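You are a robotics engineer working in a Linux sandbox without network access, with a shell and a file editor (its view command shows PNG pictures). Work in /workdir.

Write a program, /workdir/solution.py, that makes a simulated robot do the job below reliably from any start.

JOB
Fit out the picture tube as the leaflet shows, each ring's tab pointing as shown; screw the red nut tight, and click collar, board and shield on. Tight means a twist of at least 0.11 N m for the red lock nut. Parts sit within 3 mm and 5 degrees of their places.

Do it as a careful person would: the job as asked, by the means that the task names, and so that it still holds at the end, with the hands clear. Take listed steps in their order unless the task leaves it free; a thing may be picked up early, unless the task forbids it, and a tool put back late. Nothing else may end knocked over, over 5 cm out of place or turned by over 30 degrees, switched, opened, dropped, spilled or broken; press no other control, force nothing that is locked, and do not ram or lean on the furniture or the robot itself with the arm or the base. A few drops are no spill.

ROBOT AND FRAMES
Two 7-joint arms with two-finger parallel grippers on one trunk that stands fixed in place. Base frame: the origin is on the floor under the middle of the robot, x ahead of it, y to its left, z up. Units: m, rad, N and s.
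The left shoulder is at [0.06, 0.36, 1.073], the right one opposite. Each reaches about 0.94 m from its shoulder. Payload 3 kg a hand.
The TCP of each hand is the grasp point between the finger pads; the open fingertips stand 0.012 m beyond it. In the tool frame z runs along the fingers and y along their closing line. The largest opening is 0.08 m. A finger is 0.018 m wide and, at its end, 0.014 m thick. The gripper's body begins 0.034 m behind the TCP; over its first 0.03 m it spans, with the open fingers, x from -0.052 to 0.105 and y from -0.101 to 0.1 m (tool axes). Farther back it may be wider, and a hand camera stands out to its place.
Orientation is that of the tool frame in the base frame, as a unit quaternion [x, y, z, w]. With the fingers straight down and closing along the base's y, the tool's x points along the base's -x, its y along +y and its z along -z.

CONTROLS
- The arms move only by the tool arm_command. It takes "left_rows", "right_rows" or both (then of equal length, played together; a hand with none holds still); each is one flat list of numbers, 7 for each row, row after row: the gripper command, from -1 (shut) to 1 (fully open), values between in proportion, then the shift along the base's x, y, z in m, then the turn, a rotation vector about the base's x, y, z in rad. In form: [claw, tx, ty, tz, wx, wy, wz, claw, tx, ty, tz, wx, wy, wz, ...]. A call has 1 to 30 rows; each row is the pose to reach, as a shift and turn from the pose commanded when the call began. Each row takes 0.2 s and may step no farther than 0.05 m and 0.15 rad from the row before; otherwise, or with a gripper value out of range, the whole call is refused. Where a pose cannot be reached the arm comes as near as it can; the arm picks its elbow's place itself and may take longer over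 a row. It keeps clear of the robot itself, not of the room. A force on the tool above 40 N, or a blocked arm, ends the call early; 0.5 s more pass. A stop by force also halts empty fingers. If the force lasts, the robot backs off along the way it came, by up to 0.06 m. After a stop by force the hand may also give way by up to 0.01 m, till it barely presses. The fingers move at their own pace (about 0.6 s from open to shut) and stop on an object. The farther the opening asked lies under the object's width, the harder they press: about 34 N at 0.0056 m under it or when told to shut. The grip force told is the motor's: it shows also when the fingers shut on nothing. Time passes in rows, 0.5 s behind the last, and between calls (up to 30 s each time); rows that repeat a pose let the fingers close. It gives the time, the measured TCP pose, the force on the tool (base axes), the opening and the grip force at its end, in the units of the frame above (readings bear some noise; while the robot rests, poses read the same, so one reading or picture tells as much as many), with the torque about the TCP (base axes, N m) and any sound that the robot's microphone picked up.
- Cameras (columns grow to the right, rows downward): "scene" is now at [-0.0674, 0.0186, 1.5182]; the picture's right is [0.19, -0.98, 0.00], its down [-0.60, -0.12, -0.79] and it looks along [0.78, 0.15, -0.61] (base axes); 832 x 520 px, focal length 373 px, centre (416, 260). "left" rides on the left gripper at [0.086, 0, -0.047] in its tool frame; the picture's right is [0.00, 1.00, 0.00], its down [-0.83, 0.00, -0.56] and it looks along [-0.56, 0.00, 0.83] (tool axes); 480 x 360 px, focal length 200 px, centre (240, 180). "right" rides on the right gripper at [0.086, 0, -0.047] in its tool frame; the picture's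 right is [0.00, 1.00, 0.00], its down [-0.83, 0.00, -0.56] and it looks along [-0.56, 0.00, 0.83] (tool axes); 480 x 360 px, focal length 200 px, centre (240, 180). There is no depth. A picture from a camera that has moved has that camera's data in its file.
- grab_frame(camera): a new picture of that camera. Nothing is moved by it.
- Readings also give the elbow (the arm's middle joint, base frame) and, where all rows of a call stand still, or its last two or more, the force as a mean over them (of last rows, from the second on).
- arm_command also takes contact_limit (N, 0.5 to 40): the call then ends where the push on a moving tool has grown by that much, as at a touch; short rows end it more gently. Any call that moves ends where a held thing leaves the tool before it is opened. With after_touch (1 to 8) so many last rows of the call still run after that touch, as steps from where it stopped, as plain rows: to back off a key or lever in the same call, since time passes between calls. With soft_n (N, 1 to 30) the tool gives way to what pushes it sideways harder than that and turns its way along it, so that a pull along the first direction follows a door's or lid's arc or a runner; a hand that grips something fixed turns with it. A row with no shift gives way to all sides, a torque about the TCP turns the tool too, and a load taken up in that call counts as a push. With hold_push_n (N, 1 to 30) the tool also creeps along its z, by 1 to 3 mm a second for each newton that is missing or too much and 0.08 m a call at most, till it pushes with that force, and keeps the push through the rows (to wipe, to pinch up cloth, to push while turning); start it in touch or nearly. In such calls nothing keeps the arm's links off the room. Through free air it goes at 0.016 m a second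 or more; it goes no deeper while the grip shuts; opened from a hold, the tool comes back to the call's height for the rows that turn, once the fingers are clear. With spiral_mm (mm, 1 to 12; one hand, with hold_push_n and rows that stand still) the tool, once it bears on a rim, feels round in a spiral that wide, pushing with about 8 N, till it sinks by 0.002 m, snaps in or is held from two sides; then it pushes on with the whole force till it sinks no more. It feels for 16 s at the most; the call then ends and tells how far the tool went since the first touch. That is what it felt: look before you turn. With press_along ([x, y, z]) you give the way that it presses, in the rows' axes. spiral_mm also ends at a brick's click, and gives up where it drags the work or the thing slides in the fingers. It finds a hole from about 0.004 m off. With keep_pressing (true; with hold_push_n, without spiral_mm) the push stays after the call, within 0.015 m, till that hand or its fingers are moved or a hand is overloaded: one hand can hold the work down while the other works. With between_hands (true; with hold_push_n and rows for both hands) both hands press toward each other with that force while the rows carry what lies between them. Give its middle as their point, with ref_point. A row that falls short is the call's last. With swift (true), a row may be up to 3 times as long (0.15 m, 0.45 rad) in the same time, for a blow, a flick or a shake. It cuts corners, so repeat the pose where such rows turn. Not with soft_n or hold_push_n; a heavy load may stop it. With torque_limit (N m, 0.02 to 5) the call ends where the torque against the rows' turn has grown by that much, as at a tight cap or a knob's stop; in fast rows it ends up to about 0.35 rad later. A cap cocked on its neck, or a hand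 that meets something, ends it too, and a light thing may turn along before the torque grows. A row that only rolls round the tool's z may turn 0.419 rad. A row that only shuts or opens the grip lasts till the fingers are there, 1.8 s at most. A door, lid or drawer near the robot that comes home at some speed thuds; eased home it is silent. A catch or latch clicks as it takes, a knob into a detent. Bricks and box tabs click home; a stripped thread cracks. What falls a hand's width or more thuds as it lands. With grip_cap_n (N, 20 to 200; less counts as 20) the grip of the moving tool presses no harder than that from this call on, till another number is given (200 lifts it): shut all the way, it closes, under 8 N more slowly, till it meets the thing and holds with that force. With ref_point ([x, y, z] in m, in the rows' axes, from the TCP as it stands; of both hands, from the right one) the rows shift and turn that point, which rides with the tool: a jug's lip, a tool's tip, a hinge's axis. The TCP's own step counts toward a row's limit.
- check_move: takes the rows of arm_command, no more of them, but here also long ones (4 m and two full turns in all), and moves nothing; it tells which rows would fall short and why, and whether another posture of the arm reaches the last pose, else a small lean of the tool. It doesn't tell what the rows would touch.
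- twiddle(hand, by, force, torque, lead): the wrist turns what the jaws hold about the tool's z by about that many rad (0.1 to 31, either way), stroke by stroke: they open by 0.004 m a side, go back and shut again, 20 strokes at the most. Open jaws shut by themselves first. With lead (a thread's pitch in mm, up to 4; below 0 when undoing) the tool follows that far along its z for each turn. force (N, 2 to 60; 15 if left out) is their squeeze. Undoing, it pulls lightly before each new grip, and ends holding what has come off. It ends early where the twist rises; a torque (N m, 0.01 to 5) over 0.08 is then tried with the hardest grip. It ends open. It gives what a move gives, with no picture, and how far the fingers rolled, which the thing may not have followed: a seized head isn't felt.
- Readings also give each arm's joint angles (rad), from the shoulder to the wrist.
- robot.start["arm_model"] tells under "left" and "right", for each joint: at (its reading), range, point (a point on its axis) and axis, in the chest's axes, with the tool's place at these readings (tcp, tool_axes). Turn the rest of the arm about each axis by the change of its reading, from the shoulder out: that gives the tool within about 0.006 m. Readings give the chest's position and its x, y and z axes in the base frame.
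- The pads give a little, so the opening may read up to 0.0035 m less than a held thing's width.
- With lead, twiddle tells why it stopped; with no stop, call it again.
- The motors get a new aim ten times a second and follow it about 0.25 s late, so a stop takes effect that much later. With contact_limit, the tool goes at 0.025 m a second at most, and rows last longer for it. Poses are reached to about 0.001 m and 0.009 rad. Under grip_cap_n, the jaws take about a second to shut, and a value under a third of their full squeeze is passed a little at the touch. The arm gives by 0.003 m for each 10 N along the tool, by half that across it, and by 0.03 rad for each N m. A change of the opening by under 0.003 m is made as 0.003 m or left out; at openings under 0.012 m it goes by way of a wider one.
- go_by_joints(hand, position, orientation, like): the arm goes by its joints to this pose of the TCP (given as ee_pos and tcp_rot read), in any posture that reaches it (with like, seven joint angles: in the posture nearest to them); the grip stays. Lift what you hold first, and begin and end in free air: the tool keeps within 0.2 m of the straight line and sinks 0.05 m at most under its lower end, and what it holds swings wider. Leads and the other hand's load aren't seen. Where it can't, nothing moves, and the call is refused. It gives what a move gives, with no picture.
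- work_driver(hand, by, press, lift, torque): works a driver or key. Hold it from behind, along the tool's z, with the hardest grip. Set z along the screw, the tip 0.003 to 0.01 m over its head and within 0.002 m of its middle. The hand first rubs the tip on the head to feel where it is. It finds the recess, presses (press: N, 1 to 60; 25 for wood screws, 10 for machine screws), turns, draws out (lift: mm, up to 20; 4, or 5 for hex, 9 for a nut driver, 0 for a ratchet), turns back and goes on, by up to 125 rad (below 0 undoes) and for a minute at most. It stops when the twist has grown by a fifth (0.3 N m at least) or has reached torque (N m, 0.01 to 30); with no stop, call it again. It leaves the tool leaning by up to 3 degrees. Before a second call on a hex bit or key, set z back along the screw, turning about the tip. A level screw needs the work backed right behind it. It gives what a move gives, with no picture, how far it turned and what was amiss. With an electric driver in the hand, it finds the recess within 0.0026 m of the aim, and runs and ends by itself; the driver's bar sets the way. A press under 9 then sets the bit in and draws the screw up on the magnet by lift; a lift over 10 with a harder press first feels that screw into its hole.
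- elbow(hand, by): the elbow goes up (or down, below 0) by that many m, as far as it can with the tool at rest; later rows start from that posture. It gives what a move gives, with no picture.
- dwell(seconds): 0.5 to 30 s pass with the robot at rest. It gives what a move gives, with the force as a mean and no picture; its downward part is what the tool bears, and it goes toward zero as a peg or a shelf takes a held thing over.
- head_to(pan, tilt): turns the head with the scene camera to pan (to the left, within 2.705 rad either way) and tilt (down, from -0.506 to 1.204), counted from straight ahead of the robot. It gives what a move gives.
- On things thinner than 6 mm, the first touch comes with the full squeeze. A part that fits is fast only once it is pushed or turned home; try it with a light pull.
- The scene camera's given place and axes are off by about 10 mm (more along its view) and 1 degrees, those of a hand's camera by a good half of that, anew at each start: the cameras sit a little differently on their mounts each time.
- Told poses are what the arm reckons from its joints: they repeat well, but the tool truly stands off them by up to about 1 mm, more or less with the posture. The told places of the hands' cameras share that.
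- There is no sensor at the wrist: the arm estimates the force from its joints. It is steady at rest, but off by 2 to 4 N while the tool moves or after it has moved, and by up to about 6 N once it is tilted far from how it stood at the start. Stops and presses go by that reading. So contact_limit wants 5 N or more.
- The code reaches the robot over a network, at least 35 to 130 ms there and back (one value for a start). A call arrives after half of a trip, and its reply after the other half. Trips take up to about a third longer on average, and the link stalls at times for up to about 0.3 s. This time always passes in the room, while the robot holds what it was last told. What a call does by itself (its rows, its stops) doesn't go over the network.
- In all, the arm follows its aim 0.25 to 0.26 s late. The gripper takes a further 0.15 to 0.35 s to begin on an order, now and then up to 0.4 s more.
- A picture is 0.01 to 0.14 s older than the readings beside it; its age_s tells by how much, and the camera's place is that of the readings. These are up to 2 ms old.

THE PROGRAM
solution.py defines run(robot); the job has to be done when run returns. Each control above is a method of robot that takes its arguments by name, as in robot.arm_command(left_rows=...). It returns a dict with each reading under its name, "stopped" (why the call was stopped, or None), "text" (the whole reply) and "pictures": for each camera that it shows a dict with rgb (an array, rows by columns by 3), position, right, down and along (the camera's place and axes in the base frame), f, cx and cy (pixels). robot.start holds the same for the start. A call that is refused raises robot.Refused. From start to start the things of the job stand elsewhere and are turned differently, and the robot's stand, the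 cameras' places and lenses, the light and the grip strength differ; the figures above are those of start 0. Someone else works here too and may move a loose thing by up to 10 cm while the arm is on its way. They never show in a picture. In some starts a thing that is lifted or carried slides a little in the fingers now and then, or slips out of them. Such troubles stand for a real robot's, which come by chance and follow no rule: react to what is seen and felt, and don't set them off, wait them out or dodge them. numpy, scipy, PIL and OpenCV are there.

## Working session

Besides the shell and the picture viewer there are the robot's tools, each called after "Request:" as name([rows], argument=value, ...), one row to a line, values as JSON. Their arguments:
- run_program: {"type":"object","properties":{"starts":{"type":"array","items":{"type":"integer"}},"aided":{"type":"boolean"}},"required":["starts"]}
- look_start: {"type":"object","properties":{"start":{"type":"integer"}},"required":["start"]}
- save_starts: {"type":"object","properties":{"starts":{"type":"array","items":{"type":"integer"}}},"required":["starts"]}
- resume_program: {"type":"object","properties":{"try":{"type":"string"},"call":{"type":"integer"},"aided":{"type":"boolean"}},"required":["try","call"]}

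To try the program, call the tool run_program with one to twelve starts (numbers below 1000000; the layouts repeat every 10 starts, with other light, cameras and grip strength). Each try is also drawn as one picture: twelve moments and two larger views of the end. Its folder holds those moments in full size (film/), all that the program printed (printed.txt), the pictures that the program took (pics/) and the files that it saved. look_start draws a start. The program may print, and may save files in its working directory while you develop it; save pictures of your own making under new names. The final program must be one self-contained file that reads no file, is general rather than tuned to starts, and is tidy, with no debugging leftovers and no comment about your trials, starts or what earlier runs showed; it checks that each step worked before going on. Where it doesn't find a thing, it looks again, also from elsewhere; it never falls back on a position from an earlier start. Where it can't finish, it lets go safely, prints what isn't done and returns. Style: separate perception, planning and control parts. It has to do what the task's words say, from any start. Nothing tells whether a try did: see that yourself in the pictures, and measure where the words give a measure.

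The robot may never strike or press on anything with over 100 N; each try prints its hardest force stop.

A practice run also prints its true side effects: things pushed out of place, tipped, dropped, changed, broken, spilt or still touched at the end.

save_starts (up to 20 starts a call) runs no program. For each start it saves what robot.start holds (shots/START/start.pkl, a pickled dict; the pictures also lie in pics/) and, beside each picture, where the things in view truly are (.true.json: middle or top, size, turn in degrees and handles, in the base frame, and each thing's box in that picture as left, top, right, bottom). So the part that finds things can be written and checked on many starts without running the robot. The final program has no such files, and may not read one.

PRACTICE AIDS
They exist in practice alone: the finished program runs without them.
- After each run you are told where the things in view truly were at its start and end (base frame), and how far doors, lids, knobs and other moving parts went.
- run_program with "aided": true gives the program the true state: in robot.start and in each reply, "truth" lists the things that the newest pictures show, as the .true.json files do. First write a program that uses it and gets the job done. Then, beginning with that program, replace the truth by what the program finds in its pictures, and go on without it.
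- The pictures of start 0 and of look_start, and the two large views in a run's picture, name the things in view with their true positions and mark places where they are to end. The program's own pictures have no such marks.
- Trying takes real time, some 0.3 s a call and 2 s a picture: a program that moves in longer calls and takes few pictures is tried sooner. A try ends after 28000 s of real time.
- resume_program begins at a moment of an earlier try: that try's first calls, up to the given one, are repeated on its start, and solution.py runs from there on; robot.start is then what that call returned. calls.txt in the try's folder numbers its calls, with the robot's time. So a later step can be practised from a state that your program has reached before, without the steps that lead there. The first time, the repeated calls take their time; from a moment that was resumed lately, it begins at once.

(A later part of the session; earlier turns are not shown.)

```bash
cd /workdir && ls && wc -l src/* && cat build.sh mk.sh
```

```text
ba.py
base.py
base2.py
build.sh
cal.pkl
cal004.pkl
colours.pkl
ctx.sh
dbg.py
ed.py
errs.py
exp.py
held.py
kin.py
lg.py
lib.py
mk.sh
mkres.py
off.py
pics
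runs
shots
slides.py
solution.py
src
start0
t.py
t_board.py
t_cal.py
t_far.py
t_fing.py
t_full.py
t_held.py
t_plan.py
t_rest.py
t_stand.py
t_survey.py
t_tab.py
t_top.py
t_tt.py
t_tube.py
t_why.py
tabsets.pkl
tools.py
tt.pkl
v
    29 src/00_head.py
   292 src/10_geometry.py
    86 src/20_parts.py
   265 src/30_camera.py
   207 src/32_fit.py
   287 src/34_search.py
    67 src/40_scene.py
    93 src/42_tracking.py
    85 src/50_kinematics.py
   124 src/52_grasps.py
   361 src/54_planner.py
   160 src/60_control.py
   487 src/70_job.py
  2543 total
#!/bin/bash
cd /workdir && cat src/*.py > lib.py && python3 -c "import lib"
#!/bin/bash
cd /workdir && ./build.sh && cat lib.py dbg.py > solution.py && python3 -c "import solution"
```

```bash
cd /workdir && cat src/70_job.py
```

```text
# ======================================================================================
# The job
# ======================================================================================

# Rounds of first views: the hand's turn outward, its lean, and how far ahead it goes.
FIRST_GLANCES = (((35, 25, 0.0), (-35, 0, 0.03)), ((0, 15, 0.06), (40, 0, 0.04)), ((-25, 25, 0.0), (15, 30, 0.04)))
# Where the cameras look in a survey: a point of the table (before its back edge, left of its
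# middle), the turn of the view from the arm's direction, and its pitch from straight down.
STATIONS = {"right": ((0.36, -0.46, -40, 9), (0.26, -0.40, 10, 34), (0.40, -0.30, 40, 5), (0.29, -0.18, -10, 24)),
            "left": ((0.22, -0.02, 10, 24), (0.38, 0.02, -40, 5), (0.20, 0.21, -10, 34), (0.37, 0.26, 45, 9))}
NUT_TORQUE = 0.22  # N m: twice what counts as tight, too little to drag the rings round


class Job:
    """Fits the parts one by one, and looks before and after each step."""

    def __init__(self, robot):
        self.link = Link(robot)
        self.arms = [Arm(self.link, hand) for hand in HANDS]
        self.calibration = Calibration()
        self.scene = self.planner = None

    # Getting about and looking

    def look(self, arm):
        view = arm.view()
        self.calibration.correct(view)
        return view

    def untwist(self, arm):
        joints = self.planner.untwisted(arm)
        if joints is not None:
            with contextlib.suppress(Failed):
                arm.take_posture(joints)

    def pass_to(self, arm, tool):
        """Takes an arm to a tool pose; an empty one goes in stages, between which its elbow is brought back up."""
        way = self.planner.way(arm, tool)
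        if arm.load is not None:
            arm.travel(way)
            return
        self.untwist(arm)
        for stage in np.array_split(np.array(way), len(way) // 15 + 1):
            arm.travel(stage)
            self.untwist(arm)

    def go(self, arm, tool):
        """Takes an arm to a tool pose, with the other one out of the way."""
        for other in self.arms:
            if other is not arm:
                self.park(other)
        self.pass_to(arm, tool)

    def park(self, arm):
        """Swings an arm back to its own side, and then draws it in."""
        if not arm.parked:
            rest = self.planner.rest_pose(arm)
            self.pass_to(arm, shifted(rest, (0.13, 0, 0)))
            arm.move(rest)
            arm.parked = True

    def look_at(self, arm, point, distance, turn, pitch):
        """A view of a point, in a list that is empty if the arm cannot get one."""
        tool = self.planner.viewpoint(arm, point, distance, arm.chain.bearing(point) + turn * DEG, pitch * DEG)
        if tool is None:
            return []
        try:
            self.go(arm, tool)
        except Failed:
            return []
        return [self.look(arm)]

    def nearest_arm(self, point):
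        return min(self.arms, key=lambda arm: norm(point - arm.chain.shoulder))

    def tour(self, turn=0):
        """Views of the whole table."""
        table, views = self.scene.table, []
        for arm in self.arms[::-1]:
            for before, left, bearing, pitch in STATIONS[arm.hand]:
                point = apply(table.frame, np.array([table.half[0] - before, left, 0]))
                views += self.look_at(arm, point, 0.39, bearing + turn, pitch)
        return views

    def get_bearings(self):
        """Turns the hands where they are till the cameras have shown the table; returns it."""
        calibration, starts = self.calibration, [arm.aim[:3, 3] + 0.015 * UP for arm in self.arms]
        for arm in self.arms:
            calibration.add(arm.view(self.link.robot.start["pictures"][arm.hand]))
        for glances in FIRST_GLANCES:
            for arm, start, side in zip(self.arms, starts, (1, -1)):
                for turn, lean, ahead in glances:
                    arm.move(tool_pose(start + (ahead, 0, 0), side * turn * DEG, (0, lean * DEG)))
                    calibration.add(arm.view())
            table = calibration.solve() and find_table(calibration.views, calibration.points)
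            if table:
                return table
        raise Failed("the table does not show in the pictures")

    def survey(self):
        """Finds how the cameras sit, the table, and all that is on it."""
        calibration = self.calibration
        self.scene = Scene(self.get_bearings())
        self.planner = Planner(self.scene, self.arms)
        for turn in (0, 25, -25):
            for view in self.tour(turn):
                calibration.add(view)
            calibration.solve()
            self.scene.table = find_table(calibration.views, calibration.points) or self.scene.table
            find_things(self.scene, self.scene.things, calibration.views, self.scene.table)
            if not any(thing.lost for thing in self.scene.things):
                break
        if self.scene.tube.lost:
            raise Failed("the tube was not found")
        bodies = self.scene.others()
        leaflet = find_leaflet(calibration.views, calibration.points, self.scene.table, bodies)
        self.scene.fixtures = [leaflet] if leaflet else []
        self.scene.clutter = Clutter(calibration.views, self.scene.table, bodies + self.scene.fixtures)

    def find(self, thing):
        """Looks for a lost thing: on the tube and round its last place first, then all over the table."""
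        scene = self.scene
        if thing.frame is not None:
            place = thing.frame[:3, 3]
            if thing.seat is not None and norm((place - scene.tube.frame[:3, 3])[:2]) < 0.05:
                self.inspect(self.nearest_arm(place), thing)
            if thing.lost:
                area = scene.table.around(place, 0.16)
                views = [view for turn, pitch in ((-35, 15), (35, 25))
                         for view in self.look_at(self.nearest_arm(place), area.frame[:3, 3], 0.3, turn, pitch)]
                review(scene, views, area)
        for turn in (0, 30, -30):
            if thing.lost:
                review(scene, self.tour(turn), scene.table)
        if thing.lost:
            raise Missing(f"the {thing.kind.name} was not found")

    def gauge_tube(self):
        """Measures the tube closely from three sides."""
        top = apply(self.scene.tube.frame, 0.17 * UP)
        for _ in range(2):
            if self.scene.tube.lost:
                self.find(self.scene.tube)
            views = [view for turn in (60, 0, -60) for view in self.look_at(self.nearest_arm(top), top, 0.19, turn, 34)]
            track_tube(self.scene, views, 3 * MM)
            if not self.scene.tube.lost:
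                self.scene.table.frame[2, 3] = self.scene.tube.frame[2, 3]
                return
        raise Failed("the tube does not show where it stood")

    # Taking and setting down

    def hover(self, arm, part, target, opening):
        """Goes to just over the tool pose `target`, and measures the part from two sides on the way."""
        arm.opening, views = opening, []
        for tool in self.planner.glances(arm, part, target, opening):
            self.go(arm, tool)
            views.append(self.look(arm))
        confirm(self.scene, part, views)

    def approach(self, part, plan_for):
        """Hovers over a part till the pictures bear out the plan that `plan_for` makes; returns that plan."""
        plan, target = None, None
        for _ in range(6):
            if part.lost:
                self.find(part)
            if plan is None or not self.planner.still_good(part, plan):
                plan = plan_for(part)
            if plan is None:
                return None
            wanted = plan.start(self.planner.resting(part))
            if target is not None and close(wanted, target, 12 * MM, 20 * DEG) and not plan.arm.parked:
                return plan
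            target = wanted
            self.hover(plan.arm, part, target, plan.opening)
            if part.lost:
                plan = target = None
        raise Failed(f"the {part.kind.name} does not show clearly enough to be taken")

    def take(self, part, plan):
        """Grips a part from the hover over it, and lifts it."""
        arm, grasp, scene = plan.arm, plan.grasp, self.scene
        frame = self.planner.resting(part)
        target = plan.start(frame)
        tips = apply(target, fingertips(arm.opening))
        room = (tips[:, 2] - scene.floor(tips)).min()
        arm.move(raised(target, 0.025))
        arm.settle(arm.aim)
        by_touch = room < 2.5 * MM
        touched = arm.sink(target[2, 3], (room + 4 * MM) * by_touch)
        if touched and arm.height > target[2, 3] + 2.5 * MM:
            part.misses.append(grasp)
            raise Failed(f"the fingers met something on the way to the {part.kind.name}")
        if touched and by_touch:
            frame = raised(frame, arm.height + room - target[2, 3])
            arm.move(raised(arm.aim, max(room, 0.5 * MM)))
        arm.set_fingers(0)
        if not -5 * MM < arm.gap - grasp.width < 2.5 * MM:
            part.misses.append(grasp)
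            arm.set_fingers(grasp.opening)
            raise Failed(f"the fingers did not close on the {part.kind.name}")
        arm.load, arm.taken_at, part.views = part, arm.aim, []
        arm.grip = squared(inverse(arm.tool) @ frame, grasp, part.kind)
        arm.move(raised(arm.aim, 0.012), 0.006)
        arm.move(raised(arm.aim, 0.035), 0.02)
        self.check_grip(arm, self.look(arm))

    def check_grip(self, arm, view):
        grip = held_pose(self.scene, arm.load, arm.grip, view)
        if grip is not None:
            arm.grip = grip
        arm.load.frame = arm.tool @ arm.grip

    def let_go(self, arm):
        """Opens the fingers a little and lifts the hand off the part."""
        part = arm.load
        part.frame = arm.tool @ arm.grip
        arm.set_fingers(min(arm.gap + 12 * MM, 80 * MM))
        self.back_off(arm)

    def back_off(self, arm):
        arm.move(raised(arm.aim, 0.045), 0.015)

    def set_down(self, arm, goal):
        """Puts the held part down at a free spot."""
        part = arm.load
        self.go(arm, raised(goal, 0.03) @ inverse(arm.grip))
        self.check_grip(arm, self.look(arm))
        arm.move(raised(goal, 0.018) @ inverse(arm.grip))
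        arm.sink(arm.aim[2, 3] - 0.018, 0.01)
        arm.move(raised(arm.aim, 0.3 * MM))
        self.let_go(arm)
        part.frame = placed_at(part.frame, np.r_[part.frame[:2, 3], goal[2, 3]])

    def drag(self, part, plan):
        """Slides a part under the shut fingertips, from the hover over it."""
        arm, start = plan.arm, plan.start(self.planner.resting(part))
        arm.move(raised(start, 0.02))
        arm.set_fingers(0)
        if arm.sink(start[2, 3], 8 * MM) and arm.height < start[2, 3] + 6 * MM:
            site = apply(arm.aim @ inverse(plan.press), np.zeros(3))
            shares = np.linspace(0, 1, np.clip(int(norm(plan.shift) / (5 * MM)), 8, 25) + 1)
            arm.press(8, [plan.tool(site, share) for share in (0, 0, *shares, 1, 1)])
            part.frame = shifted(part.frame, plan.shift)
        part.lost, part.views = True, []
        self.back_off(arm)

    def carry_off(self, part, plan):
        if isinstance(plan, Drag):
            self.drag(part, plan)
        else:
            self.take(part, plan)
            self.set_down(plan.arm, plan.goal)

    def clear(self, part):
        """Takes away what lies on a part."""
        for _ in range(4):
            for other in self.scene.burdens(part)[:1]:
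                plan = self.approach(other, lambda other: self.planner.shifting(other, part))
                if plan:
                    self.carry_off(other, plan)

    def bring_near(self, part):
        """Shifts a part till an arm can take it straight to its seat; returns that plan, with the arm over the part."""
        for _ in range(6):
            plan = self.approach(part, self.planner.next_move)
            if plan is None:
                break
            if plan.fits:
                return plan
            self.carry_off(part, plan)
        part.lost = True
        raise Failed(f"the {part.kind.name} is out of reach")

    def lay_ready(self, part):
        """Brings a part within reach ahead of its turn."""
        if part.lost or not self.planner.fitting(part):
            self.bring_near(part)

    # Fitting

    def line_up(self, arm, turn):
        """Holds the part over its seat, turned by the pose `turn`; returns the tool pose at which to let go."""
        part, planner = arm.load, self.planner
        goal = self.scene.seat_of(part) @ turn
        height = planner.hover_height(part.kind, goal)
        self.go(arm, raised(goal, height) @ inverse(planner.carried(part, arm.grip)))
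        view = self.look(arm)
        self.check_grip(arm, view)
        track_tube(self.scene, [view], 1 * MM)
        if self.scene.tube.lost:
            raise Failed("the tube does not show where it stood")
        goal, tool = self.scene.seat_of(part) @ turn, inverse(planner.carried(part, arm.grip))
        release = planner.release_pose(part.kind, goal, tool)
        if not planner.feasible(arm, release):
            raise Failed(f"the {part.kind.name} sits badly in the fingers")
        arm.settle(raised(goal, height - 5 * MM) @ tool)
        return release

    def put_on(self, arm, release):
        """Lowers the held part over the neck, and pushes if it is to click; returns whether it went on."""
        kind, level = arm.load.kind, release[2, 3]

        def stuck():
            arm.sink(level, 0 if kind in (SPACER, *RINGS) else 4 * MM)
            return kind is not COIL and arm.height > level + LATEST_TOUCH.get(kind, 5 * MM)
        if stuck():
            arm.press(15 if kind in CLICKING else 8, spiral_mm=4)
            if kind not in CLICKING:
                return not stuck()
        if kind not in CLICKING:
            return True
        if not self.link.clicked:
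            arm.press(29)
        return self.link.clicked or arm.height < level + 5 * MM

    def press_home(self, arm):
        """Lets go of a part that slides in the fingers instead of clicking, and pushes on its top."""
        part = arm.load
        part.frame = placed_at(arm.tool @ arm.grip, np.r_[(arm.tool @ arm.grip)[:2, 3], self.scene.seat_of(part)[2, 3]])
        yaw, lean = yaw_and_lean(arm.aim)
        top = part.frame[:3, 3] + UP * FLAT_TOPS.get(part.kind, part.kind.height)
        tool = shifted(press_pose(yaw, np.round(lean, 1)), top)
        arm.set_fingers(arm.gap + 12 * MM)
        arm.settle(raised(tool, 0.012))
        arm.set_fingers(PAST_NECK if part.kind is COLLAR else 0)
        arm.sink(tool[2, 3], 4 * MM)
        arm.press(30)
        self.back_off(arm)

    def bring(self, part):
        """Takes a part from where it lies to its seat; returns the arm that did it."""
        self.clear(part)
        plan = self.bring_near(part)
        turn = upright((0, 0, 0), yaw_of(inverse(self.scene.seat_of(part)) @ plan.goal))
        self.take(part, plan)
        for _ in range(3):
            if self.put_on(plan.arm, self.line_up(plan.arm, turn)):
                if part.kind in CLICKING and not self.link.clicked:
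                    self.press_home(plan.arm)
                else:
                    self.let_go(plan.arm)
                return plan.arm
            self.back_off(plan.arm)
        raise Failed(f"the {part.kind.name} does not go on")

    def turn_tab(self, ring):
        """Sweeps the tab of a ring on the sleeve toward its place; returns the arm that did it."""
        seat = self.scene.seat_of(ring)
        off = wrap(yaw_of(ring.frame) - yaw_of(seat))
        arm, tool = self.planner.pinch(ring, seat @ upright((0, 0, 0), off - np.clip(off, -22 * DEG, 22 * DEG)))
        arm.opening = PINCH_OPENING
        self.go(arm, raised(tool, 0.05))
        arm.settle(raised(tool, 0.03))
        if not arm.sink(tool[2, 3]):
            arm.set_fingers(0)
            arm.set_fingers(20 * MM)
        self.back_off(arm)
        return arm

    def centre(self, coil):
        """Slides the coil to the middle of the tube's base; returns the arm that did it."""
        plan = self.planner.centring(coil)
        plan.arm.opening = plan.opening
        self.go(plan.arm, raised(plan.start(coil.frame), 0.045))
        self.drag(coil, plan)
        return plan.arm

    def tighten(self, nut):
        """Screws the nut down the sleeve till it is tight; returns the arm that did it."""
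        arm, tool = self.planner.wrench(nut)
        arm.opening = 52 * MM
        self.go(arm, raised(tool, 0.045))
        track_tube(self.scene, [self.look(arm)], 1 * MM)
        tool = placed_at(tool, np.r_[self.scene.tube.frame[:2, 3], tool[2, 3]])
        arm.settle(raised(tool, 0.035))
        if arm.sink(tool[2, 3]):
            raise Failed("the fingers did not get round the nut")
        if not any(arm.twist(14, NUT_TORQUE) for _ in range(3)):
            raise Failed("the nut does not get tight")
        self.back_off(arm)
        return arm

    def inspect(self, arm, part):
        """Looks where a part has ended up on the tube; returns whether that is its place.

        At first it has to be well within what is allowed; after some mending, just within will do.
        """
        scene, seat, views = self.scene, part.seat, [self.look(arm)]
        if part.kind.period == np.pi and abs(wrap(yaw_of(part.frame) - yaw_of(scene.seat_of(part)))) > np.pi / 2:
            seat = seat @ upright((0, 0, 0), np.pi)
        limit = min(0.6 + 0.1 * part.inspections, 1.0)
        part.inspections += 1
        for turn in (-45, 45, None):
            goal = scene.tube.frame @ seat
            frame = fitted_pose(scene, part, goal, views)
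            track_tube(scene, views, 1.5 * MM, [Body(part.kind, goal if frame is None else frame)])
            off = np.inf if frame is None or scene.tube.lost else misfit(part, frame, scene.tube.frame @ seat)
            if turn is None or off < 0.8 * limit:
                break
            views += self.look_at(arm, goal[:3, 3], 0.12 + 1.5 * part.kind.radius, turn, 40)
        part.lost = frame is None
        if frame is not None:
            part.frame, part.views = frame, views
        return off < limit

    def attempt(self, part):
        """One try to fit a part, or to mend how it sits."""
        if part.kind in CLICKING and self.link.clicked:
            return
        if self.scene.tube.lost:
            self.gauge_tube()
        if part.lost:
            self.find(part)
        height = self.scene.height_on_neck(part)
        if part.kind is COIL and height < 5 * MM:
            arm = self.centre(part)
        elif part.kind in RINGS and height < 3 * MM:
            arm = self.turn_tab(part)
        elif part.kind is NUT and height < 9 * MM:
            arm = self.tighten(part)
        else:
            arm = self.bring(part)
            if part.kind is NUT:
                arm = self.tighten(part)
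        if part.kind in CLICKING and not self.link.clicked:
            part.lost = True
            raise Failed(f"the {part.kind.name} does not click")
        if part.kind not in CLICKING and not self.inspect(arm, part):
            raise Failed(f"the {part.kind.name} is not in its place")

    def recover(self):
        """Frees the hands after a step that failed."""
        for arm in self.arms:
            if not arm.parked:
                arm.follow(line(arm.aim, raised(arm.aim, 0.04), 0.01))
            if arm.load is not None:
                self.set_down(arm, self.planner.spot_for_load(arm))

    def persist(self, step, part, tries):
        """Tries a step till it works; returns the last trouble if it never does."""
        last = None
        for _ in range(tries):
            try:
                if last:
                    self.recover()
                return step(part)
            except Failed as trouble:
                last = trouble
                if isinstance(trouble, Missing):
                    break
        with contextlib.suppress(Failed):
            self.recover()
        return last

    def run(self):
        self.survey()
        self.gauge_tube()
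        board = next(part for part in self.scene.parts if part.kind is BOARD)
        for part in self.scene.parts:
            self.link.clicked = False
            trouble = self.persist(self.attempt, part, 8)
            if trouble:
                raise trouble
            self.scene.mount(part)
            if part.kind in (COIL, YOKE):  # while the neck is bare, the hands get past it more easily
                self.persist(self.lay_ready, board, 2)

    def withdraw(self):
        """Lets go of anything that is still held, once it is borne, and takes the hands away."""
        for arm in self.arms:
            with contextlib.suppress(Failed):
                if arm.load is not None:
                    arm.sink(self.scene.table.level)
                    self.let_go(arm)
                if self.planner:
                    self.park(arm)


def run(robot):
    job = Job(robot)
    try:
        job.run()
    except Failed as trouble:
        left = [part.kind for part in job.scene.loose] if job.scene else [kind for kind, _ in LEAFLET]
        print(f"Stopped: {trouble}. Not fitted: {', '.join(kind.name for kind in left)}.")
    job.withdraw()
```

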